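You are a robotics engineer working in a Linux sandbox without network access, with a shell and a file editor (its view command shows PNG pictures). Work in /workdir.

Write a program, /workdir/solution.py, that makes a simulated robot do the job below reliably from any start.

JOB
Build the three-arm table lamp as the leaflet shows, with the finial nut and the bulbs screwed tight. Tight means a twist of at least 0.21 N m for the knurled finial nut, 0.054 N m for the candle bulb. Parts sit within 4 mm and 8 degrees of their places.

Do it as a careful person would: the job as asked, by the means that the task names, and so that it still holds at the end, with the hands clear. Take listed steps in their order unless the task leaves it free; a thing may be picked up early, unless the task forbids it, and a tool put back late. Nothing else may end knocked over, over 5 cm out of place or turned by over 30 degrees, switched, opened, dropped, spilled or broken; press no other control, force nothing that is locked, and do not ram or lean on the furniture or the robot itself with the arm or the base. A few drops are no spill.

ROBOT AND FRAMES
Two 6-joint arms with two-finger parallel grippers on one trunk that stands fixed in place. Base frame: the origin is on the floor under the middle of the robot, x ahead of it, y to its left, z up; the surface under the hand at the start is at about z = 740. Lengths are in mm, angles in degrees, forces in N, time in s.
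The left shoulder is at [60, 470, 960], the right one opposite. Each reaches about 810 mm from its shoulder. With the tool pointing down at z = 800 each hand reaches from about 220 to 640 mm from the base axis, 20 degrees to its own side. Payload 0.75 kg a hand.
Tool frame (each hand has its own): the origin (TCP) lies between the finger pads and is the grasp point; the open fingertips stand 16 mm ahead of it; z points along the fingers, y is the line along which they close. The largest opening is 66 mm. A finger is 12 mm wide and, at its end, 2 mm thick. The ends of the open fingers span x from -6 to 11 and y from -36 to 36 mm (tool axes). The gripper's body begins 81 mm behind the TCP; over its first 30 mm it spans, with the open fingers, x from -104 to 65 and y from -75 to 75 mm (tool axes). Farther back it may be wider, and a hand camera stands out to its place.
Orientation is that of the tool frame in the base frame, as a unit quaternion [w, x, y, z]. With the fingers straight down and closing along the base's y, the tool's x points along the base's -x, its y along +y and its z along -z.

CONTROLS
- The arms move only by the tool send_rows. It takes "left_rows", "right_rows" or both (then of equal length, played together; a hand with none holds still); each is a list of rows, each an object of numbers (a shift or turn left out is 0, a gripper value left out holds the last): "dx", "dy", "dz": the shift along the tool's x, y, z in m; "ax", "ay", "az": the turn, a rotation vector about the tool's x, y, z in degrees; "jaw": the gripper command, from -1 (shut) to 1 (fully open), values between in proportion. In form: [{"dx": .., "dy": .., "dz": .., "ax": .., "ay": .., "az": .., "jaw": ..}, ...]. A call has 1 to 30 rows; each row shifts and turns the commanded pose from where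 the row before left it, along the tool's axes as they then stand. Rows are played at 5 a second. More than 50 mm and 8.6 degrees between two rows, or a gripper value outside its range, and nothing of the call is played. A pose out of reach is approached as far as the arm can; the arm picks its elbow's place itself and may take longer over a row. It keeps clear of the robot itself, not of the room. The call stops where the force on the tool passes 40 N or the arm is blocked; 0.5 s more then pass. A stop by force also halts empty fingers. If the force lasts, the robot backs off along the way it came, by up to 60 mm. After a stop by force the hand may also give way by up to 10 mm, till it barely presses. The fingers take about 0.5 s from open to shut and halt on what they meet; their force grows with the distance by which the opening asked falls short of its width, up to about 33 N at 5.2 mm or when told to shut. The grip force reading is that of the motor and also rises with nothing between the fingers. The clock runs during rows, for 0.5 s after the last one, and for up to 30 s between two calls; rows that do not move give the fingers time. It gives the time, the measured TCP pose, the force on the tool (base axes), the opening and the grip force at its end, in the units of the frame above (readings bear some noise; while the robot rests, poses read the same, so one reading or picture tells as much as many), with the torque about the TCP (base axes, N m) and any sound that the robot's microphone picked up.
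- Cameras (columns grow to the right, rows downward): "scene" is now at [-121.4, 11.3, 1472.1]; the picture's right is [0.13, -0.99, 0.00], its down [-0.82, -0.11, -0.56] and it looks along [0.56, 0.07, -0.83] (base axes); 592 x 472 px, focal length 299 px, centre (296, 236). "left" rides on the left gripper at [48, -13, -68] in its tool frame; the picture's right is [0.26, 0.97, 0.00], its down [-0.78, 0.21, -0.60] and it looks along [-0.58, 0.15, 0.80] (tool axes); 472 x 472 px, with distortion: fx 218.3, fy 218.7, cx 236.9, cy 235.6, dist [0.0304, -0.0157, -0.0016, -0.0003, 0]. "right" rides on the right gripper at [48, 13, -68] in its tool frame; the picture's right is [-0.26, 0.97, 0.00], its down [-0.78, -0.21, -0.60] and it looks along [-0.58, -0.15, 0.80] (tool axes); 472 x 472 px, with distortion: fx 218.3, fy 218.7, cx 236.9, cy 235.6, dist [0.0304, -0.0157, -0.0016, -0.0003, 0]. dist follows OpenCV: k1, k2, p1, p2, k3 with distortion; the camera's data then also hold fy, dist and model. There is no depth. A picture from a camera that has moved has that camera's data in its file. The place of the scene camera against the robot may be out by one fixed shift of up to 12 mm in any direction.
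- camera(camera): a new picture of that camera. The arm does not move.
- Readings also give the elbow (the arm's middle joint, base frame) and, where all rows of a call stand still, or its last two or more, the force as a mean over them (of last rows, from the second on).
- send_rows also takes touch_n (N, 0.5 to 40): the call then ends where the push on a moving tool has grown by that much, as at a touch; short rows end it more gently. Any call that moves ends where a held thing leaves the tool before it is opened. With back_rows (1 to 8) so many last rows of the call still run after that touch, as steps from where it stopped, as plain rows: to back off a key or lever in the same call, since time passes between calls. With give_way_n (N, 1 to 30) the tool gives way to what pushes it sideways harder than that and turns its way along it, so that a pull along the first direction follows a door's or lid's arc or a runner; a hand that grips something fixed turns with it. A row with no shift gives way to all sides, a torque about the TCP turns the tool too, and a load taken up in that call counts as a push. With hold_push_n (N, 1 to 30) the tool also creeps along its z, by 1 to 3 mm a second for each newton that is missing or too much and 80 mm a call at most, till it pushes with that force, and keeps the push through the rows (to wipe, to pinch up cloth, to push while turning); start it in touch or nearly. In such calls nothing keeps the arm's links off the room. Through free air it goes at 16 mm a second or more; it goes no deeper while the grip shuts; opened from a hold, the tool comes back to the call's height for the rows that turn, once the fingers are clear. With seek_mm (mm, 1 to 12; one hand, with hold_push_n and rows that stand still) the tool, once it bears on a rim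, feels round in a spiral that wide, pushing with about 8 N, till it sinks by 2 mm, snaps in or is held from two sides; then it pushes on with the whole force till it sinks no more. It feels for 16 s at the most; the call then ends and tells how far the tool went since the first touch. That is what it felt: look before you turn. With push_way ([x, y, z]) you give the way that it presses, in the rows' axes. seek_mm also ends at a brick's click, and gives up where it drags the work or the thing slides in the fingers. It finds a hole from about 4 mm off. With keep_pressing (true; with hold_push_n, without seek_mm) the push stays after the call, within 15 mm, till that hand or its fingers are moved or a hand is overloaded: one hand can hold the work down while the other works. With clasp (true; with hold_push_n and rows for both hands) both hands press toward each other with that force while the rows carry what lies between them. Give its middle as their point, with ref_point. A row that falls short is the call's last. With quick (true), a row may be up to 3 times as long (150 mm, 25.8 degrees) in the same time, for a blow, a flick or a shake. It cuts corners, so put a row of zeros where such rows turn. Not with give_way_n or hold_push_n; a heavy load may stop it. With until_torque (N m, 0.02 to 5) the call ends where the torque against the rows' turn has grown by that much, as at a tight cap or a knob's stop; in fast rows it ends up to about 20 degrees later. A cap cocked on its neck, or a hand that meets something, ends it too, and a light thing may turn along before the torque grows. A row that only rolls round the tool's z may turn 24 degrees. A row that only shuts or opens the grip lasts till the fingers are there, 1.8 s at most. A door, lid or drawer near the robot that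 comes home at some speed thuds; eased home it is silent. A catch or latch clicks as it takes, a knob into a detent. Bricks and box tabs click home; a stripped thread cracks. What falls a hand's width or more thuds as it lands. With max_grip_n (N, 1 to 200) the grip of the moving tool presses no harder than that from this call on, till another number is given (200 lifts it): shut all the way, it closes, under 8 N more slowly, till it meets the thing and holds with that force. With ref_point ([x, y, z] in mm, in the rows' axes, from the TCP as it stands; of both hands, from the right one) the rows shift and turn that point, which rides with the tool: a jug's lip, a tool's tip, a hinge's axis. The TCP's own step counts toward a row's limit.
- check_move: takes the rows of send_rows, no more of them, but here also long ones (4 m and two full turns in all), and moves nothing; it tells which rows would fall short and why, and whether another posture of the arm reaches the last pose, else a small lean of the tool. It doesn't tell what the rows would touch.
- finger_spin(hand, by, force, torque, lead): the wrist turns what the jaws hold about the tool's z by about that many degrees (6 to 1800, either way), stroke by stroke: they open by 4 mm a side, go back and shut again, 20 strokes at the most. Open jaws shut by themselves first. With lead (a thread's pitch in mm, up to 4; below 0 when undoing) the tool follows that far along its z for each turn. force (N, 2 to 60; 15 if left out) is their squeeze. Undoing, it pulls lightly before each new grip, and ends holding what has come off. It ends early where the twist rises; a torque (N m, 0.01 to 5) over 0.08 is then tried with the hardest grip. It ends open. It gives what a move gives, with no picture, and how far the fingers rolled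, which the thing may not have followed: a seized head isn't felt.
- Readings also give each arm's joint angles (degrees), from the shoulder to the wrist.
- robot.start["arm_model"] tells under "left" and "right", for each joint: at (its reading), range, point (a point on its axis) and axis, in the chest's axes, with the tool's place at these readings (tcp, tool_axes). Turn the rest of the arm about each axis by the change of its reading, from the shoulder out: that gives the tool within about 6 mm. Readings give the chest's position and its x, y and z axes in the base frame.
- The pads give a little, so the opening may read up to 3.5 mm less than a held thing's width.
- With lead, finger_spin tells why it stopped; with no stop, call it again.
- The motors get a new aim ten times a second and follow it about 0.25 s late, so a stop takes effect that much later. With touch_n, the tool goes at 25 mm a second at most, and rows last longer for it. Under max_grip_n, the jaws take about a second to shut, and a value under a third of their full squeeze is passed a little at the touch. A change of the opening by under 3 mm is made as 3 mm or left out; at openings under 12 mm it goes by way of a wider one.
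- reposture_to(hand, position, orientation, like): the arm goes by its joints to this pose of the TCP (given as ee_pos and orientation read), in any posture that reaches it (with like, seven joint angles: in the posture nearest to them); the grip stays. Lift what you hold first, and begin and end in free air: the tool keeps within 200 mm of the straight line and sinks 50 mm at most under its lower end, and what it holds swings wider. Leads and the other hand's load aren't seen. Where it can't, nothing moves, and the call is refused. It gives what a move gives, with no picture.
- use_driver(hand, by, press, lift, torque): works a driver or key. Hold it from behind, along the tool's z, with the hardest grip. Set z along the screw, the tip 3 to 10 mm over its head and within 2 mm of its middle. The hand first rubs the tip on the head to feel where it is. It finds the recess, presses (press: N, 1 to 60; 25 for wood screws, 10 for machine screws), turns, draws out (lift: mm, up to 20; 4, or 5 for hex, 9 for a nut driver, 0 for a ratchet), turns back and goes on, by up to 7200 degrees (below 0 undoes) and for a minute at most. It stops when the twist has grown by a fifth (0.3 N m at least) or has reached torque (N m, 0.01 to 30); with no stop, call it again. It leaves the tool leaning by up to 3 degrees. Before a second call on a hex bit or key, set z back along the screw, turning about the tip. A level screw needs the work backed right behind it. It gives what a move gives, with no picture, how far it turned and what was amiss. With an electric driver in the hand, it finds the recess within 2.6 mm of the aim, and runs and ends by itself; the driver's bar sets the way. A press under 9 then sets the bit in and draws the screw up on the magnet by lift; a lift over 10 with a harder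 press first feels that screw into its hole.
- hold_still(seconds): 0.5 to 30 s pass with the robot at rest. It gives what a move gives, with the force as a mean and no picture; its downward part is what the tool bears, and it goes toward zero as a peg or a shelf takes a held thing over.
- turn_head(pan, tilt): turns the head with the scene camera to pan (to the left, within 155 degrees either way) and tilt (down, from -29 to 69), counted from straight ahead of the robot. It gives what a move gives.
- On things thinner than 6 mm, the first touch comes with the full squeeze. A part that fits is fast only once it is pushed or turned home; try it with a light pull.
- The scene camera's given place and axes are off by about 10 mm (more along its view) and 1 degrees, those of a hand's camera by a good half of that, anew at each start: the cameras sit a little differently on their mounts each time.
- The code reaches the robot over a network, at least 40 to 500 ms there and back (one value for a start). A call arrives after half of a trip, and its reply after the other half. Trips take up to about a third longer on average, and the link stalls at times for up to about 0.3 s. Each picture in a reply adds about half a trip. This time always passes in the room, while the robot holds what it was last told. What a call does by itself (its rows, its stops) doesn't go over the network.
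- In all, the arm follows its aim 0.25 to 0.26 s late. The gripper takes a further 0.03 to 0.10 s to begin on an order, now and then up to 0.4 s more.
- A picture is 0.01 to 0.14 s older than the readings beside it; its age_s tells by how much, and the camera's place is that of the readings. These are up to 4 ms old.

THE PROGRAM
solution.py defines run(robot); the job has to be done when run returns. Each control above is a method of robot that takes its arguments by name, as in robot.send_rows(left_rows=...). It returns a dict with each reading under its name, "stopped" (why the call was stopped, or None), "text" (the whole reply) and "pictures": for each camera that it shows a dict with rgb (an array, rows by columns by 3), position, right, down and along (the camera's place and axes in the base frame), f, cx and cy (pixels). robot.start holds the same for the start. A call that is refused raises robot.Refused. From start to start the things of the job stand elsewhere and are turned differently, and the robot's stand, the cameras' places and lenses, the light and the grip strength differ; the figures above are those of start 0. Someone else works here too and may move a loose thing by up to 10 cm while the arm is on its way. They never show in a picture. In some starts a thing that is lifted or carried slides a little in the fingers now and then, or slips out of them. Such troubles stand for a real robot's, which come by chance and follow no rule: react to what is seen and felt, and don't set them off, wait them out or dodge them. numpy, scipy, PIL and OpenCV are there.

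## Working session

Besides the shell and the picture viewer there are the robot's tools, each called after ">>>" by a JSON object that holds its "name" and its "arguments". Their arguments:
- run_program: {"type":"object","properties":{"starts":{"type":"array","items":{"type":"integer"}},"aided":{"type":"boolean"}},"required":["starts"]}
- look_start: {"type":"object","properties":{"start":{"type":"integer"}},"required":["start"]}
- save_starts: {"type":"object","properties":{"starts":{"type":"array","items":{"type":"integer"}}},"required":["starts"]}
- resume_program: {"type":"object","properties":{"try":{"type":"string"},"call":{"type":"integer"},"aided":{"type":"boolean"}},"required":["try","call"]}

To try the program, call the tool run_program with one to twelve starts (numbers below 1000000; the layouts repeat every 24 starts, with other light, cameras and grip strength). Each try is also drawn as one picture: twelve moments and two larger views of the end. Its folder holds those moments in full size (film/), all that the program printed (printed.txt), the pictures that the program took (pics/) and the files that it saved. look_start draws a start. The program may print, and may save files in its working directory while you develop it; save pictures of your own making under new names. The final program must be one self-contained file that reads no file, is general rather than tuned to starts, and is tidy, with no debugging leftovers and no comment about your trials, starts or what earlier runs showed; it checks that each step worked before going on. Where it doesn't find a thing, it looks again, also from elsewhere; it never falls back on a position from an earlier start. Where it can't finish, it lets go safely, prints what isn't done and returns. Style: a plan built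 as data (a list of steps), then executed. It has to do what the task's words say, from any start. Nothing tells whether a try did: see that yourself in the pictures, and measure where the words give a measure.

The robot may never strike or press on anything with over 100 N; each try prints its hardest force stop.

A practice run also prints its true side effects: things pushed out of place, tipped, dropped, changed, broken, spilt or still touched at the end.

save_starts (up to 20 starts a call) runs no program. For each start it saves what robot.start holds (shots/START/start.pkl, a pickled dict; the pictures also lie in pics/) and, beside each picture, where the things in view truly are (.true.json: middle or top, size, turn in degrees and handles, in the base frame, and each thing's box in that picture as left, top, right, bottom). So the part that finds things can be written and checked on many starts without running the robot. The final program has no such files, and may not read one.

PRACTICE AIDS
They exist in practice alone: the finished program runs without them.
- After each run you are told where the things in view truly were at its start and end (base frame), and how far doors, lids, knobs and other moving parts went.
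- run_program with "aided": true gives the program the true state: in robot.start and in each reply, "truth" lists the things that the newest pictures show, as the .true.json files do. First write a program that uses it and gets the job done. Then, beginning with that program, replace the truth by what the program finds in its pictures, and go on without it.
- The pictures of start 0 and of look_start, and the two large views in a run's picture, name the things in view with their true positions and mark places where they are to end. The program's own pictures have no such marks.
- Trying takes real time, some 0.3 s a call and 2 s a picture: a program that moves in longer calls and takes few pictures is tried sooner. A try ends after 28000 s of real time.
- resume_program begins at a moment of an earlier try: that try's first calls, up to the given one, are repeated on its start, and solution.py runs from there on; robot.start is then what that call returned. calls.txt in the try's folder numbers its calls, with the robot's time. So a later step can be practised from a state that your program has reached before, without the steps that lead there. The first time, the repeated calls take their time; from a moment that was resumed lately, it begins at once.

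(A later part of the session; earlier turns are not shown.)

View /workdir/dev/a.png

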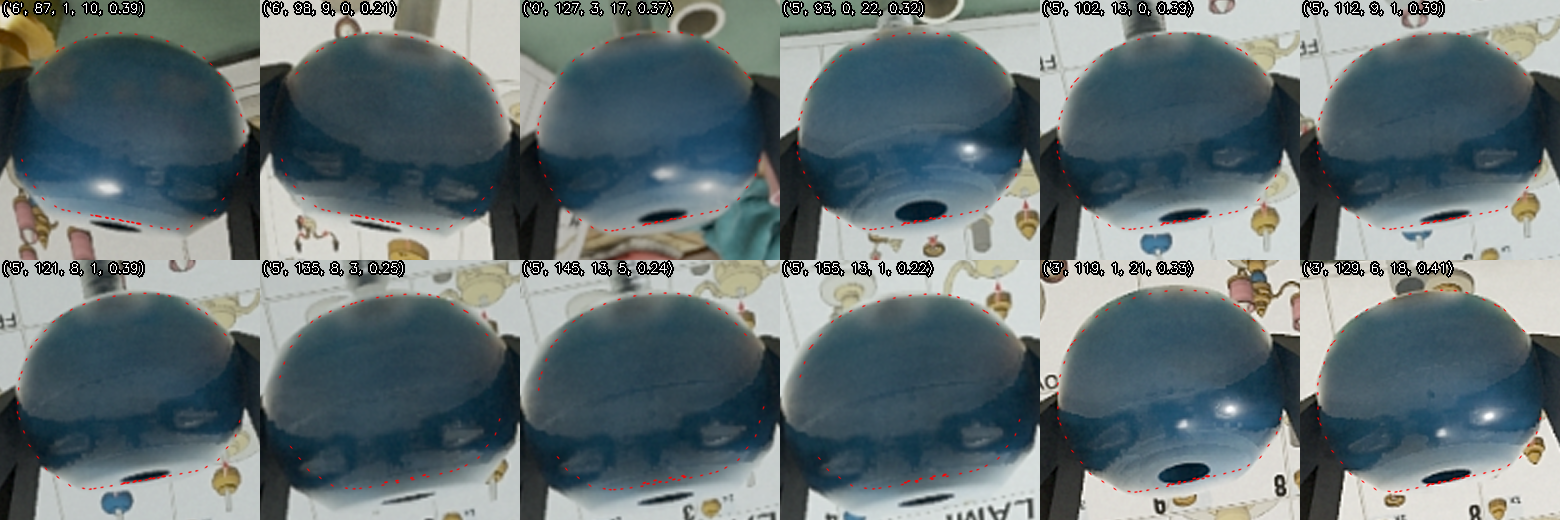

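```bash
cd /workdir/dev; wc -l src/*; cat src/00_head* src/10_geometry* src/20_arm* src/25_shapes*
```

```text
    21 src/00_head.py
    67 src/10_geometry.py
    85 src/20_arm.py
   263 src/25_shapes.py
    87 src/30_view.py
   119 src/35_calibrate.py
   131 src/40_fit.py
   153 src/42_find.py
   144 src/45_room.py
   130 src/50_hand.py
   145 src/55_grasp.py
   259 src/60_planner.py
   442 src/70_job.py
  2046 total
"""Builds the three-arm table lamp.  Lengths are in mm, angles in degrees, poses are 4x4 matrices."""
import functools
import itertools
import math
from collections import Counter
from dataclasses import dataclass, replace

import cv2
import numpy as np
from scipy import ndimage
from scipy.spatial import ConvexHull, cKDTree
from scipy.spatial.transform import Rotation

cv2.setNumThreads(1)
X, Y, Z = 0, 1, 2
UP = np.array([0.0, 0.0, 1.0])


class Trouble(Exception):
    """A step did not work as meant."""


# ------------------------------------------------------------------ geometry

def spin(axis, degrees):
    """The pose (or poses) turned about one of the axes."""
    angle = np.radians(degrees)
    T = np.tile(np.eye(4), np.shape(angle) + (1, 1))
    i, j = (axis + 1) % 3, (axis + 2) % 3
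    T[..., i, i] = T[..., j, j] = np.cos(angle)
    T[..., j, i], T[..., i, j] = np.sin(angle), -np.sin(angle)
    return T


def shift(x, y=None, z=None):
    """The pose (or poses) shifted by a vector, or by three numbers."""
    vector = np.asarray(x, float) if y is None else np.stack(np.broadcast_arrays(x, y, z), -1)
    T = np.tile(np.eye(4), vector.shape[:-1] + (1, 1))
    T[..., :3, 3] = vector
    return T


def turned_about(centre, degrees):
    """The motion (or motions) about the upright line through a point."""
    return shift(centre) @ spin(Z, degrees) @ shift(-centre)


def from_step(step):
    """The pose for six numbers: a shift and a rotation vector."""
    step = np.asarray(step, float)
    T = shift(step[..., :3])
    T[..., :3, :3] = Rotation.from_rotvec(step[..., 3:], degrees=True).as_matrix()
    return T


def to_step(T):
    return np.concatenate([T[..., :3, 3], Rotation.from_matrix(T[..., :3, :3]).as_rotvec(degrees=True)], -1)


def inverse(T):
    return np.linalg.inv(T)


def carried(T, points):
    """Points of a frame, as seen from outside it."""
    return np.asarray(points, float) @ np.swapaxes(T[..., :3, :3], -1, -2) + (
        T[..., None, :3, 3] if np.ndim(points) > 1 else T[..., :3, 3])


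def length(vector):
    return np.linalg.norm(vector, axis=-1)


def unit(vector):
    return np.asarray(vector, float) / np.maximum(length(vector), 1e-9)[..., None]


def angle_between(a, b):
    return np.degrees(np.arccos(np.clip(np.sum(unit(a) * unit(b), -1), -1, 1)))


def bearing(vector):
    return np.degrees(np.arctan2(vector[..., Y], vector[..., X]))


def wrapped(degrees, period=360.0):
    return (degrees + period / 2) % period - period / 2


# ------------------------------------------------------------------ the arms

UPPER_ARM, FOREARM, HAND, CRANK = 305.94, 300.0, 199.7, 11.31
JOINT_RANGE = np.array([[-100, -70, 22, -150, 12, -168], [110, 66, 170, 150, 121, 168]], float)
FLANGE_TO_TOOL = shift(HAND, 0, 0) @ spin(Y, 90)

# A finger's cross sections in the tool frame: z, x from and to, y from and to beyond half the opening.
FINGER = np.array([[16.3, -1.5, 8.4, 0, 2.1], [0, -6.5, 12, 1, 7.5], [-20, -13.8, 16.2, 3.1, 17.4],
                   [-40, -21.6, 21, 5.4, 24.2], [-50, -26, 28.5, 6, 25.5], [-80, -28, 29, 6, 27]])


def finger_walls(upper, lower):
    """The planes round the finger between two cross sections, as normals and offsets."""
    slope = (upper - lower)[1:] / (upper[0] - lower[0])
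    normals = np.array([[-1, 0, slope[0]], [1, 0, -slope[1]], [0, -1, slope[2]], [0, 1, -slope[3]], UP, -UP])
    offsets = np.r_[upper[1:] * [-1, 1, -1, 1] + normals[:4, Z] * upper[0], upper[0], -lower[0]]
    return normals, offsets


FINGER_WALLS = [finger_walls(*pair) for pair in zip(FINGER, FINGER[1:])]


class Arm:
    """One arm's kinematics.  The motors' readings are off; `errors` holds what the calibration found."""

    # Spread of the errors: six joint offsets, the camera's shift and turn, the arm's shift and lean on its stand.
    SPREAD = np.array([2, 0.5, 0.5, 4, 4, 4, 6, 6, 6, 0.35, 0.35, 0.35, 2.5, 2.5, 2.5, 0.35, 0.35])

    def __init__(self, side):
        self.side = side
        mirror = 1 if side == "right" else -1
        self.shoulder = np.array([60.0, -470.0 * mirror, 960.0])
        self.signs = np.array([mirror, 1, 1, mirror, 1, mirror])
        self.given_mount = shift(47.6, 12.7 * mirror, -67.6) @ spin(Z, 15 * mirror) @ spin(Y, -36.8) @ spin(Z, 90)
        self.errors, self.balance = np.zeros(len(self.SPREAD)), np.ones(3, np.float32)
        self.level = np.eye(4)

    def links(self, joints):
        """Frames of the shoulder, elbow, wrist and tool at these joint angles."""
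        a = np.moveaxis(np.asarray(joints, float) * self.signs, -1, 0)
        shoulder = shift(self.shoulder) @ spin(Z, a[0]) @ spin(Y, a[1] + CRANK)
        elbow = shoulder @ shift(0, 0, UPPER_ARM) @ spin(Y, a[2] - CRANK - 90)
        wrist = elbow @ shift(FOREARM, 0, 0) @ spin(X, a[3])
        return shoulder, elbow, wrist, wrist @ spin(Y, a[4]) @ spin(X, a[5]) @ FLANGE_TO_TOOL

    def forward(self, joints):
        return self.links(joints)[3]

    def backward(self, T):
        """Joint angles for tool poses, wrist bent downward; NaN where they are out of reach."""
        wrist = T[..., :3, 3] - HAND * T[..., :3, Z] - self.shoulder
        span = length(wrist)
        with np.errstate(invalid="ignore"):
            rise = np.degrees(np.arccos((UPPER_ARM ** 2 + span ** 2 - FOREARM ** 2) / (2 * UPPER_ARM * span)))
            bend = np.degrees(np.arccos((UPPER_ARM ** 2 + FOREARM ** 2 - span ** 2) / (2 * UPPER_ARM * FOREARM)))
        q1, q2, q3 = bearing(wrist), angle_between(wrist, UP) - rise - CRANK, 180 - bend + CRANK
        M = spin(Y, 90 - q2 - q3) @ spin(Z, -q1) @ T @ spin(Y, -90)
        q4, q6 = np.arctan2(M[..., 1, 0], -M[..., 2, 0]), np.arctan2(M[..., 0, 1], M[..., 0, 2])
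        q5 = np.arccos(np.clip(M[..., 0, 0], -1, 1))
        return np.stack([q1, q2, q3, *np.degrees([q4, q5, q6])], -1) * self.signs

    def stand(self, errors):
        """Takes poses from where the arm believes them to where they are."""
        lean = spin(X, errors[..., 15]) @ spin(Y, errors[..., 16])
        return self.level @ shift(self.shoulder + errors[..., 12:15]) @ lean @ shift(-self.shoulder)

    def tool(self, joints):
        """Where the tool truly is at these readings."""
        return self.stand(self.errors) @ self.forward(joints + self.errors[:6])

    def joints_for(self, T):
        """The readings at which the tool truly has these poses; NaN beyond the joints' range."""
        joints = self.backward(inverse(self.stand(self.errors)) @ T) - self.errors[:6]
        fits = ((joints >= JOINT_RANGE[0]) & (joints <= JOINT_RANGE[1])).all(-1)
        return np.where(fits[..., None], joints, np.nan)

    def mount(self, errors):
        """The camera's pose in the tool frame."""
        askew = spin(X, errors[..., 9]) @ spin(Y, errors[..., 10]) @ spin(Z, errors[..., 11])
        return shift(errors[..., 6:9]) @ self.given_mount @ askew

    def camera(self, joints, errors):
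        return self.stand(errors) @ self.forward(joints + errors[..., :6]) @ self.mount(errors)


# ------------------------------------------------------------------ shapes of the parts

NOTHING, BRASS, BLUE, PINK, WHITE, BLACK, STEEL, WOOD, FELT, CLOTH, STUFFS = range(11)
MAT_TOP, TABLE_TOP = 749.0, 740.0
WORK_SPACE = (190, -600), (810, 660)


class Lathe:
    """A turned body about z.  Its outline is a list of (radius, height), from the bottom round the outside."""

    def __init__(self, stuff, outline, at=(0, 0, 0)):
        self.stuff, self.outline, self.at = stuff, np.array(outline, float), np.array(at, float)
        self.low = self.outline[:, 1].min() - 1
        corners = np.round((self.outline - [0, self.low]) * 4 * 16 - 8).astype(np.int32)
        self.section = np.zeros(tuple(corners.max(0)[::-1] // 16 + 4), np.uint8)
        cv2.fillPoly(self.section, [corners], 1, shift=4)
        self.filled = np.maximum.accumulate(self.section[:, ::-1], 1)[:, ::-1]
        self.runs = np.roll(self.outline, -1, 0) - self.outline
        self.sharp = angle_between(self.runs, np.roll(self.runs, 1, 0)) > 40

    def cell(self, points):
        points = points - self.at
        return (np.clip((points[..., Z] - self.low) * 4, 0, self.section.shape[0] - 1).astype(int),
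                np.minimum(np.hypot(points[..., X], points[..., Y]) * 4, self.section.shape[1] - 1).astype(int))

    def holds(self, points):
        return self.section[self.cell(points)] > 0

    def wraps(self, points):
        return self.filled[self.cell(points)] > 0

    def along_outline(self, spacing):
        """Radius, height and the outline's direction at evenly spaced places."""
        reach = np.r_[0, np.cumsum(length(self.runs))]
        at = np.arange(spacing / 2, reach[-1], spacing)
        run = np.searchsorted(reach, at) - 1
        way = unit(self.runs)[run]
        return *(self.outline[run] + way * (at - reach[run])[:, None]).T, way

    def ring(self, radius, height, angle):
        return np.stack(np.broadcast_arrays(radius * np.cos(angle), radius * np.sin(angle), height), -1) + self.at

    def edges(self, eye, spacing):
        """Points on the lines that may show from this eye, and the lines' directions."""
        eye = eye - self.at
        radius, height, way = self.along_outline(spacing)
        with np.errstate(all="ignore"):
            grazing = (radius + way[:, 0] * (eye[Z] - height) / way[:, 1]) / np.hypot(eye[X], eye[Y])
        rim = (np.abs(grazing) < 1) & (radius > 0.5)
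        lines = []
        for side in (-1, 1):
            angle = math.atan2(eye[Y], eye[X]) + side * np.arccos(grazing[rim])
            lines.append((self.ring(radius[rim], height[rim], angle), self.ring(*way[rim].T, angle) - self.at))
        for k in np.flatnonzero(self.outline[:, 0] > 0):
            radius, height = self.outline[k]
            angle = np.linspace(0, 2 * np.pi, max(10, int(2 * np.pi * radius / spacing)), endpoint=False)
            if not self.sharp[k]:
                outward = eye[X] * np.cos(angle) + eye[Y] * np.sin(angle) - radius
                before, after = (outward * run[1] - (eye[Z] - height) * run[0] for run in self.runs[[k - 1, k]])
                angle = angle[before * after < 0]
            lines.append((self.ring(radius, height, angle), self.ring(1, 0, angle + np.pi / 2) - self.at))
        return lines

    def skin(self, spacing):
        radius, height, _ = self.along_outline(spacing)
        return np.vstack([self.ring(r, h, np.linspace(0, 2 * np.pi, int(2 * np.pi * r / spacing) + 1, endpoint=False))
                          for r, h in [*zip(radius, height), *self.outline[self.sharp]]])


class Block:
    """A box between two corners; of NOTHING, it is a hole in what was listed before it."""

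    def __init__(self, stuff, low, high, turn=0.0):
        self.stuff, self.box, self.turn = stuff, np.array([low, high], float), spin(Z, turn)[:3, :3]

    def holds(self, points):
        points = points @ self.turn
        return ((points >= self.box[0]) & (points <= self.box[1])).all(-1)

    wraps = holds

    def edges(self, eye, spacing):
        lines = []
        for axis, one, other in itertools.product(range(3), (0, 1), (0, 1)):
            count = max(3, int((self.box[1, axis] - self.box[0, axis]) / spacing))
            points = np.linspace(*self.box, 2 * count + 1)[1::2]
            points[:, axis - 1], points[:, axis - 2] = self.box[one, axis - 1], self.box[other, axis - 2]
            lines.append((points @ self.turn.T, np.tile(self.turn[:, axis], (count, 1))))
        return lines

    def skin(self, spacing):
        spans = [np.linspace(low, high, int((high - low) / spacing) + 2) for low, high in self.box.T]
        points = np.stack(np.meshgrid(*spans), -1).reshape(-1, 3)
        return points[((points == self.box[0]) | (points == self.box[1])).any(1)] @ self.turn.T


class Tube:
    """A round bar that is bent in the plane of x and z, along a list of (x, z)."""

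    def __init__(self, stuff, radius, bends):
        self.stuff, self.radius, self.bends = stuff, radius, np.insert(np.array(bends, float), Y, 0, 1)
        self.core = self.middle(2.0)[0]

    def middle(self, spacing):
        runs = np.diff(self.bends, axis=0)
        reach = np.r_[0, np.cumsum(length(runs))]
        at = np.arange(spacing / 2, reach[-1], spacing)
        run = np.searchsorted(reach, at) - 1
        return self.bends[run] + unit(runs)[run] * (at - reach[run])[:, None], unit(runs)[run]

    def holds(self, points):
        held = np.abs(points[..., Y]) < self.radius
        near = points[held]
        squares = np.sum(near ** 2, 1)[:, None] - 2 * near @ self.core.T + np.sum(self.core ** 2, 1)
        held[held] = (squares < self.radius ** 2).any(1)
        return held

    wraps = holds

    def edges(self, eye, spacing):
        points, way = self.middle(spacing)
        across = unit(np.cross(way, eye - points)) * self.radius
        return [(points + across, way), (points - across, way)]

    def skin(self, spacing):
        points, way = self.middle(spacing)
        ways = [np.cross(way, [0, 1, 0]), np.array([0, 1.0, 0])]
        return np.vstack([points + self.radius * (ways[0] * math.cos(a) + ways[1] * math.sin(a))
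                          for a in np.arange(8) * np.pi / 4])


class Shape:
    """A part's shape, made of bodies."""

    def __init__(self, *bodies):
        self.bodies = bodies
        self.skin = np.vstack([body.skin(2.5) for body in bodies if body.stuff])
        self.box = np.array([self.skin.min(0) - 0.05, self.skin.max(0) + 0.05])
        self.middle, self.reach = self.box.mean(0), length(self.box[1] - self.box[0]) / 2
        self.stuff = max(bodies, key=lambda body: len(body.skin(4))).stuff

    def stuff_at(self, points):
        stuff = np.zeros(points.shape[:-1], np.uint8)
        for body in self.bodies:
            stuff[body.holds(points)] = body.stuff
        return stuff

    def wraps(self, points):
        """Whether the points lie in the shape or in one of its hollows."""
        return np.any([body.wraps(points) for body in self.bodies if body.stuff], 0)

    def meets(self, eye, targets):
        """What the lines from the eye through the targets meet first, and at what distance."""
        ways = unit(targets - eye)
        with np.errstate(all="ignore"):
            walls = (self.box[:, None] - eye) / ways
        first, last = np.maximum(walls.min(0).max(1), 0), walls.max(0).min(1)
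        stuff, distance = np.zeros(len(ways), np.uint8), np.full(len(ways), np.inf)
        crossing = np.flatnonzero(first < last)
        if len(crossing):
            steps = np.linspace(first[crossing], last[crossing], min(90, int((last - first).max() / 0.9) + 2), axis=1)
            met = self.stuff_at(eye + ways[crossing, None] * steps[..., None])
            hit = (np.arange(len(crossing)), (met > 0).argmax(1))
            stuff[crossing], distance[crossing] = met[hit], np.where(met[hit] > 0, steps[hit], np.inf)
        return stuff, distance

    def edges(self, eye, spacing):
        """The lines that show from this eye: points, the way across each line, and the stuff on either side."""
        points, ways = map(np.vstack, zip(*[line for body in self.bodies for line in body.edges(eye, spacing)]))
        sight = unit(points - eye)
        across = np.cross(sight, ways)
        plain = length(across) > 0.2
        points, across = points[plain], unit(across[plain])
        stuff, distance = self.meets(eye, np.vstack([points - 0.7 * across, points + 0.7 * across]))
        stuff, behind = stuff.reshape(2, -1).T, distance.reshape(2, -1).T - length(points - eye)[:, None]
        shown = (behind.max(1) > -1.5) & (behind.min(1) < 4) & ((behind.min(1) > -4) | (behind.max(1) > 4))
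        return points[shown], across[shown], stuff[shown]


def bored(bore, *outline):
    """An outline closed through a bore of this radius."""
    return [(bore, outline[0][1]), *outline, (bore, outline[-1][1])]


SHAPES = {
    "foot": Shape(Lathe(WHITE, bored(0, (66, 0), (66.1, 16.7), (62, 19), (36, 20))),
                  Lathe(BRASS, bored(0, (36, 20), (34, 24.8), (20.9, 30), (18, 36))),
                  Lathe(STEEL, bored(0, (3.8, 36), (3.8, 159.4), (1.5, 160)))),
    "stem": Shape(Lathe(BRASS, bored(4.2, (16, 0), (17.3, 2.7), (13.9, 6.4), (18.3, 9), (20.2, 13.4), (20.7, 18.8),
                                     (18.3, 24.9), (12.3, 31.1), (14, 33.9), (13.1, 36)))),
    "bead": Shape(Lathe(BLUE, bored(4.2, (10, 0), (13, 1), (16.8, 4.6), (19.3, 9.6), (20.3, 15), (19.3, 20.4),
                                    (16.8, 25.4), (13, 29), (10, 30))),
                  *[Lathe(BLACK, bored(0, (4.2, z), (4.2, z + 1.5))) for z in (0, 28.5)]),
    "hub": Shape(Lathe(BRASS, bored(4.1, (20.5, 0), (27.7, 5.3), (27.8, 25.2), (25.7, 26))),
                 *[Block(NOTHING, (13.9, -4.1, 4), (22.1, 4.1, 26), turn) for turn in (0, 120, 240)]),
    "arm": Shape(Block(BRASS, (-3.85, -3.85, -19.3), (3.85, 3.85, 0)), Block(BRASS, (-5, -5.5, 0), (11.4, 5.5, 7)),
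                 Block(BRASS, (-2.5, -2.5, -20.8), (2.5, 2.5, -19.3)),
                 Tube(BRASS, 3.3, [(11.4, 3.4), (21.2, 3.2), (29.5, -4.5), (35.6, -17.2), (45, -27.2), (61.3, -29.3),
                                   (75, -22.8), (81.4, -10), (82, -2.8)]),
                 Lathe(BRASS, bored(0, (4, -2.9), (15.7, 7.2), (15.7, 10)), (82, 0, 0)),
                 Lathe(BLACK, [(0, 10), (10.2, 10), (10.1, 44.2), (7.1, 44.2), (7.1, 31), (0, 31)], (82, 0, 0))),
    "cover": Shape(Lathe(BRASS, bored(4.2, (23.5, 0), (23.5, 7.8), (18.4, 12.2), (10, 13.6), (5, 14)))),
    "nut": Shape(Lathe(BRASS, bored(0, (14.1, 0), (14.1, 11.5), (6.8, 14.5), (9.4, 20.3), (1.5, 32.5)))),
    "pan": Shape(Lathe(BRASS, [(11, 0), (25.6, 0), (29.1, 1.5), (29.1, 11.4), (25.8, 11.4), (25.8, 3.3), (11, 3.3)])),
    "sleeve": Shape(Lathe(WHITE, bored(11, (14.5, 0), (14.5, 28)))),
    "bulb": Shape(Lathe(STEEL, bored(0, (3, 0), (5.8, 3.2), (6, 14.4))),
                  Lathe(WHITE, bored(0, (9.2, 14.4), (15.8, 28.3), (16.9, 36.3), (16, 45.5), (11.7, 57.4), (5.9, 66.8),
                                     (1.8, 70.4)))),
    "shade": Shape(Lathe(PINK, [(19.3, 0), (21.3, 0), (25.8, 11.9), (27.4, 28), (26.5, 52.2), (29, 67.4), (26.6, 67.4),
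                                (24.1, 52.2), (24.9, 28), (23.2, 11.9)])),
    "rack": Shape(Block(WOOD, (-11, -11, 0), (11, 11, 45)), Block(WOOD, (53, -9, 0), (69, 9, 14)),
                  Lathe(WOOD, bored(6.2, (16, 0), (16, 16)), (170.3, 10.2, 0))),
}

# How many of each there are, and the tilts at which they can come to rest.
COUNTS = dict(foot=1, stem=1, bead=1, hub=1, arm=3, cover=1, nut=1, pan=3, sleeve=3, bulb=3, shade=3)
RESTS = dict(foot=[0], stem=[0, 70, 115, 180], bead=[0, 90], hub=[0, 90, 180], arm=[0], cover=[0, 180], nut=[0, 115],
             pan=[0, 180], sleeve=[0, 90], bulb=[0, 72, 100], shade=[0, 88, 180])
RACK_TOP = 796.0


@dataclass(eq=False)
class Part:
    kind: str
    seat: np.ndarray        # its pose on its host
    host: object = None     # the part it is mounted on, the hand that holds it, or None if it lies loose
    support: float = 0.0    # how well the pictures bore it out when it was last measured
    lost: bool = False
    tight: bool = False

    @property
    def shape(self):
        return SHAPES[self.kind]

    @property
    def pose(self):
        return self.seat if self.host is None else self.host.pose @ self.seat

    @property
    def middle(self):
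        return carried(self.pose, self.shape.middle)

    @property
    def skin(self):
        return carried(self.pose, self.shape.skin)

    @property
    def seat_skin(self):
        return carried(self.seat, self.shape.skin[::7])

    def put(self, pose, host):
        self.seat, self.host = pose if host is None else inverse(host.pose) @ pose, host

    def move(self, motion):
        self.put(motion @ self.pose, self.host)

    def overlaps(self, other):
        """Whether the two could not both be there."""
        if length(self.middle - other.middle) > self.shape.reach + other.shape.reach:
            return False
        return any(np.mean(b.shape.wraps(carried(inverse(b.pose), a.skin[::5]))) > 0.15
                   for a, b in ((self, other), (other, self)))
```

```bash
cd /workdir/dev; cat src/70_job*
```

```text
# ------------------------------------------------------------------ handling the parts

# Joint angles, the same for either arm: well above the table, and from which the cameras see all of it.
PARKED = np.array([0.0, -22.0, 108.0, 0.0, 94.0, 0.0])
SURVEY = np.array([[17, -5, 119, -35, 51, -132], [25, 27, 69, -32, 95, -71], [36, 8, 98, -29, 85, -69],
                   [16, 43, 36, 23, 114, -50], [-25, -4, 111, 37, 85, -4], [30, 22, 70, 18, 82, -7],
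                   [59, -10, 112, -20, 86, 7], [44, 13, 84, -8, 74, 25], [26, 32, 65, 37, 98, 27],
                   [22, 21, 88, 61, 50, 77], [24, 39, 51, 41, 87, 99], [34, 10, 96, 33, 48, 138]], float)
NEARBY = leaps_along((X, (-9, 0, 9)), (Y, (-9, 0, 9)))
SEEN, WELL_SEEN = 0.2, 0.36     # shares of a part's lines that must show
# Where to try when a part won't go on: along the camera's line of sight, where it judges least well, and across it.
AIMS = [(0, 0), (0, 0), (1.8, 0), (-1.8, 0), (0, 1.6), (0, -1.6), (3.4, 0), (-3.4, 0)]


class Worker:
    """Finds, takes and puts down parts, and checks each of these by sight and feel."""

    def __init__(self, robot):
        self.hands = [Hand(robot, side) for side in ("left", "right")]
        self.room = self.planner = self.foot = None
        self.attempt = None     # the tool pose at which a hand last set out to take or leave something

    # Getting about.

    def swing(self, hand, joints, opening=None):
        obstacles, load = self.room.obstacles([hand.load]), hand.load and hand.load.seat_skin
        hand.swing(plan_route(hand.arm, hand.joints, joints, lambda way: obstacles.gap(hand.arm, way, hand.opening, load)),
                   opening)

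    def park(self, hand):
        if effort(hand.joints, PARKED) > 40:
            self.swing(hand, PARKED)

    def travel(self, hand, joints, opening=None):
        """Takes a hand to a posture, with the other one out of its way."""
        if np.isnan(joints).any():
            raise Trouble(f"the {hand.side} hand can't reach there")
        self.park(self.hands[hand is self.hands[0]])
        self.swing(hand, joints, opening)

    def back_out(self, hand, speed=0.4):
        way_out, hand.way_out = hand.way_out, None
        if way_out is not None:
            hand.glide(way_out, speed)

    # Looking.

    def look_from(self, hand, postures):
        views = []
        for joints in postures:
            try:
                self.travel(hand, joints, FULL_OPENING)
            except Trouble:
                continue
            views.append(hand.look())
        return views

    def search(self, part):
        """Looks for a part that isn't where it was: first near there, then all over the table."""
        near = np.array([*part.middle[:2], MAT_TOP])
        hand = self.planner.nearest_hand(near)
        views = self.look_from(hand, self.planner.outlooks(hand, near, 5, 190))
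        for patch, enough in (((near - 150, near + 150), WELL_SEEN + 0.05), (WORK_SPACE, 0)):
            if patch is WORK_SPACE:
                views += [view for hand in self.hands for view in self.look_from(hand, SURVEY)]
            known = self.room.besides(self.room.family(part))
            found = Volume(views, self.room.mat, *patch).find([part.kind], known, self.room.fixed, [RESTS])
            if found and found[0].support > enough:
                part.put(found[0].pose, None)
                part.lost = False
                return
        raise Trouble(f"the {part.kind} isn't to be found")

    def locate(self, part, views):
        """Measures a part that lies on the table."""
        afloat, standing = self.room.mat.afloat(part), abs(part.pose[Z, Z]) > 0.995
        if abs(afloat) < 2.5:
            part.move(shift(0, 0, -afloat))
        tilt, turn = (0.3, 3 * (part.kind in ("hub", "arm"))) if standing else (4, 5)
        spread, family = [3, 3, 0.8 if abs(afloat) < 2.5 else 3, tilt, tilt, turn], self.room.family(part)
        found = best_fit(family, views, shift(part.middle), spread, self.room.besides(family), NEARBY, WELL_SEEN)
        if found.support < SEEN:
            part.lost = True
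            raise Trouble(f"the {part.kind} isn't where it was")
        part.move(found.motion)
        part.support = found.support

    def locate_lamp(self, views, point, host=None, turns=()):
        """Measures the lamp, most exactly at this point, and then the host's play on it."""
        self.foot.move(shift(0, 0, MAT_TOP - self.foot.pose[Z, 3]))
        lamp, axes = self.room.family(self.foot), shift(point)
        turning = 1.5 if any(part.kind == "hub" for part in lamp) else 0
        leaps = [to_step(inverse(axes) @ turned_about(self.foot.middle, turn) @ axes) for turn in turns]
        found = best_fit(lamp, views, axes, [2, 2, 1, 0.3, 0.3, turning], self.room.besides(lamp),
                         leaps or NEARBY, 1 if leaps else SEEN + 0.05)
        self.foot.move(axes @ from_step(found.step * [1, 1, 1, 0, 0, 1]) @ inverse(axes))
        if host not in (None, self.foot):
            family = self.room.family(host)
            spread = [0.4, 0.4, 0.4, 0.8, 0.8, 2] if host.kind == "hub" else [0.3, 0.3, 0.4, 0, 0.4, 1.5]
            host.move(fit(family, views, host.pose, spread, self.room.besides(family), (3, 1.5, 1.2)).motion)
        return found.support

    def examine(self, hand, just_taken=False):
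        """Measures how the held part sits in the fingers, and whether it has slid since.  Returns the picture."""
        part, view = hand.load, hand.look()
        if hand.opening < GRIPS[part.kind].width * 0.6:
            raise Trouble(f"the {part.kind} has left the fingers")
        axes, others = hand.pose @ shift(FINGERTIP - UP * GRIPS[part.kind].depth), self.room.besides([part])
        found = best_fit([part], [view], axes, [2.5, 0.5, 2.5, 1, 5, 1], others,
                         leaps_along((X, (-5, 0, 5)), (Z, (-5, 0, 5)), (4, (-14, 0, 14))), 0.65 * part.support)
        sideways = np.cross(axes[:3, :3] @ found.step[:3], unit(axes[:3, 3] - view.eye))
        slid = length(sideways) > (1.5 if just_taken else 0.8) or length(found.step[3:]) > 3
        if just_taken and not slid:
            found = fit([part], [view], axes, [0.6, 0.5, 0.6, 0.7, 1.5, 0.7], others, (6, 3, 1.2))
        if (slid or just_taken) and found.support > 0.6 * part.support:
            part.move(found.motion)
            part.support = found.support
        return view

    # Taking and putting down.

    def close_on(self, part, transfer):
        """Comes up to a part, measuring it on the way, and grips it."""
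        hand, grip, views = transfer.hand, GRIPS[part.kind], []
        self.attempt = part.pose @ transfer.grasp
        self.travel(hand, hand.arm.joints_for(backed(self.attempt, 65)), transfer.openings[0])
        hand.way_out = hand.pose
        for distance in (30, 10, 0):
            views.append(hand.look())
            if part in self.room.family(self.foot):
                self.locate_lamp(views[-2:], carried(part.pose, UP * grip.height), part)
            else:
                self.locate(part, views)
            hand.glide(backed(part.pose @ transfer.grasp, distance), free=distance > 0)
        hand.shut(grip.force)
        if not -5 < hand.opening - grip.width < 3.5:
            hand.open(transfer.openings[0])
            raise Trouble(f"the fingers didn't close on the {part.kind}")

    def take(self, part, transfer):
        hand = transfer.hand
        self.close_on(part, transfer)
        part.put(part.pose, hand)
        hand.load, hand.way_out = part, raised(hand.pose, 45)
        self.back_out(hand, 0.15)
        self.examine(hand, just_taken=True)

    def let_go(self, hand, opening):
        hand.glide(hand.pose, free=False)
        hand.open(opening)
        hand.load, hand.way_out = None, backed(hand.pose, 50)
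        self.back_out(hand)

    def set_down(self, hand, goal, opening):
        """Puts the held part on the mat."""
        part = hand.load
        self.travel(hand, hand.arm.joints_for(raised(goal.pose, 32) @ inverse(part.seat)))
        self.examine(hand)
        hand.way_out = hand.pose
        hand.glide(raised(goal.pose, 10) @ inverse(part.seat))
        hand.glide(raised(goal.pose, -3) @ inverse(part.seat), 0.12, free=False)
        self.examine(hand)
        part.put(shift((part.pose - goal.pose)[:3, 3] * [1, 1, 0]) @ goal.pose, None)
        self.let_go(hand, opening)
        self.locate(part, [hand.look()])

    def put_on(self, hand, goal, opening):
        """Lowers the held part onto its seat on the lamp, and turns it there if it is to be turned."""
        part = hand.load

        def at(height, aim=(0, 0, 0)):
            return shift(aim) @ raised(goal.pose, height) @ inverse(part.seat)

        def measure():
            views.append(self.examine(hand))
            self.locate_lamp(views[:1] + views[1:][-1:], carried(goal.pose, UP * goal.entry), goal.host)
            return (part.pose - goal.pose)[Z, 3]

        views = []
        self.travel(hand, hand.arm.joints_for(self.planner.viewpoint(hand, goal, at(goal.entry + 32))))
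        measure()
        hand.glide(at(goal.entry + 28))
        along = unit((part.middle - hand.camera[:3, 3]) * [1, 1, 0])
        for aim in AIMS @ np.array([along, np.cross(UP, along)]):
            hand.way_out = at(goal.entry + 24)
            for above in (13, 4):
                hand.glide(at(goal.entry + above, aim))
                measure()
            if length((hand.pose - at(0, aim))[:2, 3]) > 1.3:
                hand.glide(at(goal.entry + 3, aim))
            hand.glide(at(goal.entry - 6.5, aim), 0.1, free=False)
            height = measure()
            if 4 < height < goal.entry - 2.5:
                hand.glide(at(max(goal.entry - 22, -3.5)), 0.12, free=False)
                height = measure()
            if 4 < height < goal.entry - 14:
                hand.glide(at(-3.5), 0.2, free=False)
                height = measure()
            if height < min(4, goal.entry / 2 + 0.5):
                break
            self.back_out(hand, 0.2)
        else:
            raise Trouble(f"the {part.kind} won't go on")
        if goal.turn:
            hand.twirl(goal.pose[:3, 3], goal.turn, -1, 0.4)
        part.put(goal.pose, goal.host)
        self.let_go(hand, opening)
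        self.confirm(part, hand.look())

    def confirm(self, part, view):
        """Checks that a part which has been let go sits on its seat."""
        self.locate_lamp([view], part.middle, part.host)
        found = fit([part], [view], part.pose, [1.5, 1.5, 2, 2, 2, 2 * (part.kind in ("hub", "arm"))], self.room.besides([part]))
        if part.kind in ("hub", "arm"):
            part.move(turned_about(part.pose[:3, 3], found.step[5]))

    def bring(self, part, goal):
        """Takes a part to its goal, by way of the mat if no one grasp serves at both ends."""
        for _ in range(3):
            if part.host not in self.hands:
                self.take(part, self.planner.next_leg(part, goal)[0])
            transfer, leg = self.planner.next_leg(part, goal)
            turned = replace(leg, seat=leg.seat @ spin(Z, transfer.spin))
            self.attempt = turned.pose @ transfer.grasp
            (self.put_on if leg.host else self.set_down)(transfer.hand, turned, transfer.openings[1])
            if leg is goal:
                return
        raise Trouble(f"the {part.kind} doesn't get to its place")

    def shove(self, handles, moved, motions, speed):
        """Grips the lamp by one of the handles, and takes a part of it through a row of motions."""
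        handle, transfer = self.planner.handle(handles, moved, motions)
        hand = transfer.hand
        self.close_on(handle, transfer)
        try:
            hand.trace(motions[1:] @ hand.pose, speed, free=False)
            moved.move(motions[-1])
        finally:
            self.let_go(hand, transfer.openings[1])
        self.locate_lamp([hand.look()], handle.middle, moved)

    def shun_attempt(self):
        if self.attempt is not None:
            self.planner.shunned.append(self.attempt)
        self.attempt = None

    def regroup(self):
        """After trouble: backs out of tight places, and notes what has left the fingers."""
        for hand in self.hands:
            if hand.load and hand.opening < GRIPS[hand.load.kind].width * 0.6:
                hand.load.put(hand.load.pose, None)
                hand.load.lost, hand.load = True, None
            self.back_out(hand, 0.25)
        for part in self.room.parts:
            if part.lost:
                self.search(part)


# ------------------------------------------------------------------ the job

@dataclass
class Thread:
    pitch: float
    home: float             # the part's height on its host when it is tight
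    tips: float             # how high on the part the fingertips hold it
    force: float
    twist: float            # what it is tightened to, in N m
    stiffness: float        # how fast the twist grows at most, in N m per degree


THREADS = dict(nut=Thread(1.25, 150, 3, 200, 0.28, 0.0045), bulb=Thread(2.8, 30.6, 31, 14, 0.1, 0.0014))
STROKE = 280.0


class Job(Worker):
    """The steps of the plan.  Each can be begun anew after trouble, and does only what is left of it."""

    site = None

    def survey(self):
        """Looks all over the table with both hands, calibrates the arms from these pictures and finds the parts."""
        views = []
        for joints, hand in itertools.product(SURVEY, self.hands):
            hand.swing([joints], FULL_OPENING)
            views.append(hand.look())
        arms = [hand.arm for hand in self.hands]
        spots = calibrate(arms, views)
        for arm in arms:
            balance_colours(arm, views)
        mat, leaflet = Mat(views), leaflet_points(views, spots)
        volume = Volume(views, mat, *WORK_SPACE)
        parts = volume.find(list(Counter(COUNTS).elements()), [], leaflet, FINDING)
        standing = [part for part in parts if part.kind not in ("arm", "shade") and part.pose[Z, Z] > 0.99]
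        bottoms = np.array([part.pose[:3, 3] for part in standing])
        level = levelling(bottoms, mat.floor(bottoms), (4, 2, 1))
        for arm in arms:
            arm.level = level @ arm.level
        for part in parts:
            part.move(level)
        missing = Counter(COUNTS) - Counter(part.kind for part in parts)
        if missing["foot"]:
            raise Trouble("the foot isn't to be found")
        racks = [carried(shift(*part.pose[:2, 3], MAT_TOP) @ spin(Z, bearing(part.pose[:3, X])), SHAPES["rack"].skin)
                 for part in parts if part.kind == "arm"]
        fixed = np.vstack([leaflet, volume.cloths(parts), *racks])
        parts += [Part(kind, shift(bottoms.mean(0)), lost=True) for kind in missing.elements()]
        self.room = Room(mat, parts, fixed)
        self.planner = Planner(self.room, self.hands)
        self.foot = self.planner.foot

    def mount(self, kind, count=1):
        """Sees to it that so many parts of this kind sit on the lamp."""
        if len(self.planner.mounted(kind)) < count:
            if kind == "arm" and count > 1 and not any(hand.load for hand in self.hands):
                self.turn_hub(self.planner.turn_for_arm())
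            self.bring(*self.planner.choose(kind)[1:])

    def set_aside(self, needs_moving):
        for part in [hand.load for hand in self.hands if hand.load] + self.planner.loose():
            if part.host or needs_moving(part):
                self.bring(part, self.planner.place_aside(part, self.site))

    def draw_foot(self):
        """Clears a lane, and slides the foot by its rod to where the hands reach over the whole lamp."""
        if self.site is None:
            self.site = self.planner.site()
        self.set_aside(lambda part: part.kind != "arm" and self.planner.blocks(part, self.site, FOOT_RADIUS + 25))
        for _ in range(3):
            way = (self.site - self.foot.pose[:3, 3]) * [1, 1, 0]
            if length(way) > 7:
                self.shove([self.foot], self.foot, shift(np.linspace(0, way, 29)), 0.2)
        self.site = self.foot.pose[:3, 3]

    def make_room(self):
        """Sets aside what would be hard to take once the lamp has its arms."""
        self.set_aside(lambda part: self.planner.in_the_way(part, self.site))

    def turn_hub(self, turn):
        if abs(turn) > 5:
            motions = turned_about(self.foot.pose[:3, 3], np.linspace(0, turn, 29))
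            self.shove(self.planner.mounted("arm"), self.planner.mounted("hub")[0], motions, 0.4)

    def face_arms(self):
        self.turn_hub(self.planner.turn_to_face(self.planner.mounted("hub")[0]))

    def tighten(self, kind):
        """Screws home the part of this kind that was put on last, stroke by stroke."""
        for part in self.room.family(self.foot):
            if part.kind == kind and not part.tight:
                self.screw(part, THREADS[kind])

    def screw(self, part, thread):
        hand, opening = self.planner.nearest_hand(part.middle), GRIPS[part.kind].width + 12
        grasps = spin(Z, np.arange(0, 360, 5)) @ shift(0, 0, thread.tips) @ spin(X, 180) @ shift(-FINGERTIP)
        rolls = hand.arm.joints_for(shift(part.pose[:3, 3]) @ grasps)[:, 5] * hand.arm.signs[5]
        if np.isnan(rolls).all():
            raise Trouble(f"the {part.kind} is out of reach from above")
        grasp, twists = grasps[np.nanargmin(np.abs(rolls + STROKE / 2))], []
        self.travel(hand, hand.arm.joints_for(withdrawn(shift(part.pose[:3, 3]) @ grasp, hand)), FULL_OPENING)
        for _ in range(int((part.seat[Z, 3] - thread.home) / thread.pitch * 360 / STROKE) + 5):
            self.follow_thread(part, thread, hand.look())
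            hand.glide(shift(part.pose[:3, 3]) @ grasp)
            hand.shut(thread.force)
            try:
                turned = self.stroke(hand, part, thread, twists)
            finally:
                hand.open(opening)
                hand.way_out = withdrawn(hand.pose, hand)
            if part.tight:
                hand.open(FULL_OPENING)
                self.back_out(hand)
                self.locate_lamp([hand.look()], part.middle, turns=range(-30, 11, 8))
                return
            hand.twirl(part.pose[:3, 3], turned, free=True)
            hand.way_out = withdrawn(hand.pose, hand)
        raise Trouble(f"the {part.kind} doesn't get tight")

    def follow_thread(self, part, thread, view):
        """Measures how far down its thread the part has come."""
        self.locate_lamp([view], part.middle, part.host)
        found = fit([part], [view], part.pose, [0.3, 0.3, 0.7, 0, 0, 0], self.room.besides([part]), (4, 2, 1.2))
        part.seat = raised(part.seat, max(found.step[Z], thread.home - part.seat[Z, 3]))

    def stroke(self, hand, part, thread, twists):
        """Turns the gripped part clockwise, by less the more it resists.  Returns how far it has turned it."""
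        turned, twist = 0.0, 0.0
        centre = carried(hand.pose, (inverse(hand.pose) @ part.pose)[:3, 3] * [1, 0, 1])
        while turned < STROKE - 8 and not part.tight:
            turn = min(np.clip((thread.twist - twist) / thread.stiffness, 10, 70), STROKE - turned)
            sinking = min(thread.pitch * turn / 360, part.seat[Z, 3] - thread.home)
            hand.twirl(centre, -turn, -sinking)
            part.seat, turned = raised(part.seat, -sinking), turned + turn
            twists.append(-hand.twist)
            twist = twists[-1] - min(np.median(twists), 0.05)
            part.tight = twist > thread.twist - 0.01 and part.seat[Z, 3] < thread.home + 3
        return turned

    def finish(self):
        for hand in self.hands:
            self.park(hand)

    def give_up(self):
        """Puts down what the hands hold, and takes them clear."""
        for hand in self.hands:
            if hand.load:
                self.bring(hand.load, self.planner.place_aside(hand.load, self.foot.pose[:3, 3]))
        self.finish()


PLAN = [("survey",), ("mount", "stem"), ("mount", "bead"), ("draw_foot",), ("make_room",), ("mount", "hub"),
        *[("mount", "arm", count) for count in (1, 2, 3)], ("face_arms",), ("mount", "cover"), ("mount", "nut"), ("tighten", "nut"),
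        *[("mount", kind, count) for kind in ("pan", "sleeve") for count in (1, 2, 3)],
        *[step for count in (1, 2, 3) for step in (("mount", "bulb", count), ("tighten", "bulb"))],
        *[("mount", "shade", count) for count in (1, 2, 3)], ("finish",)]
ATTEMPTS = 6


def carry_out(job, step):
    """Tries a step till it has worked."""
    for _ in range(ATTEMPTS):
        try:
            if job.room:
                job.regroup()
            getattr(job, step[0])(*step[1:])
            return True
        except Trouble as trouble:
            print("At", *step, "-", trouble)
            job.shun_attempt()
    return False


def run(robot):
    job = Job(robot)
    for number, step in enumerate(PLAN):
        if not carry_out(job, step):
            print("Not done:", "; ".join(" ".join(map(str, left)) for left in PLAN[number:]))
            if job.room:
                carry_out(job, ("give_up",))
            return
    print("The lamp is built.")
```

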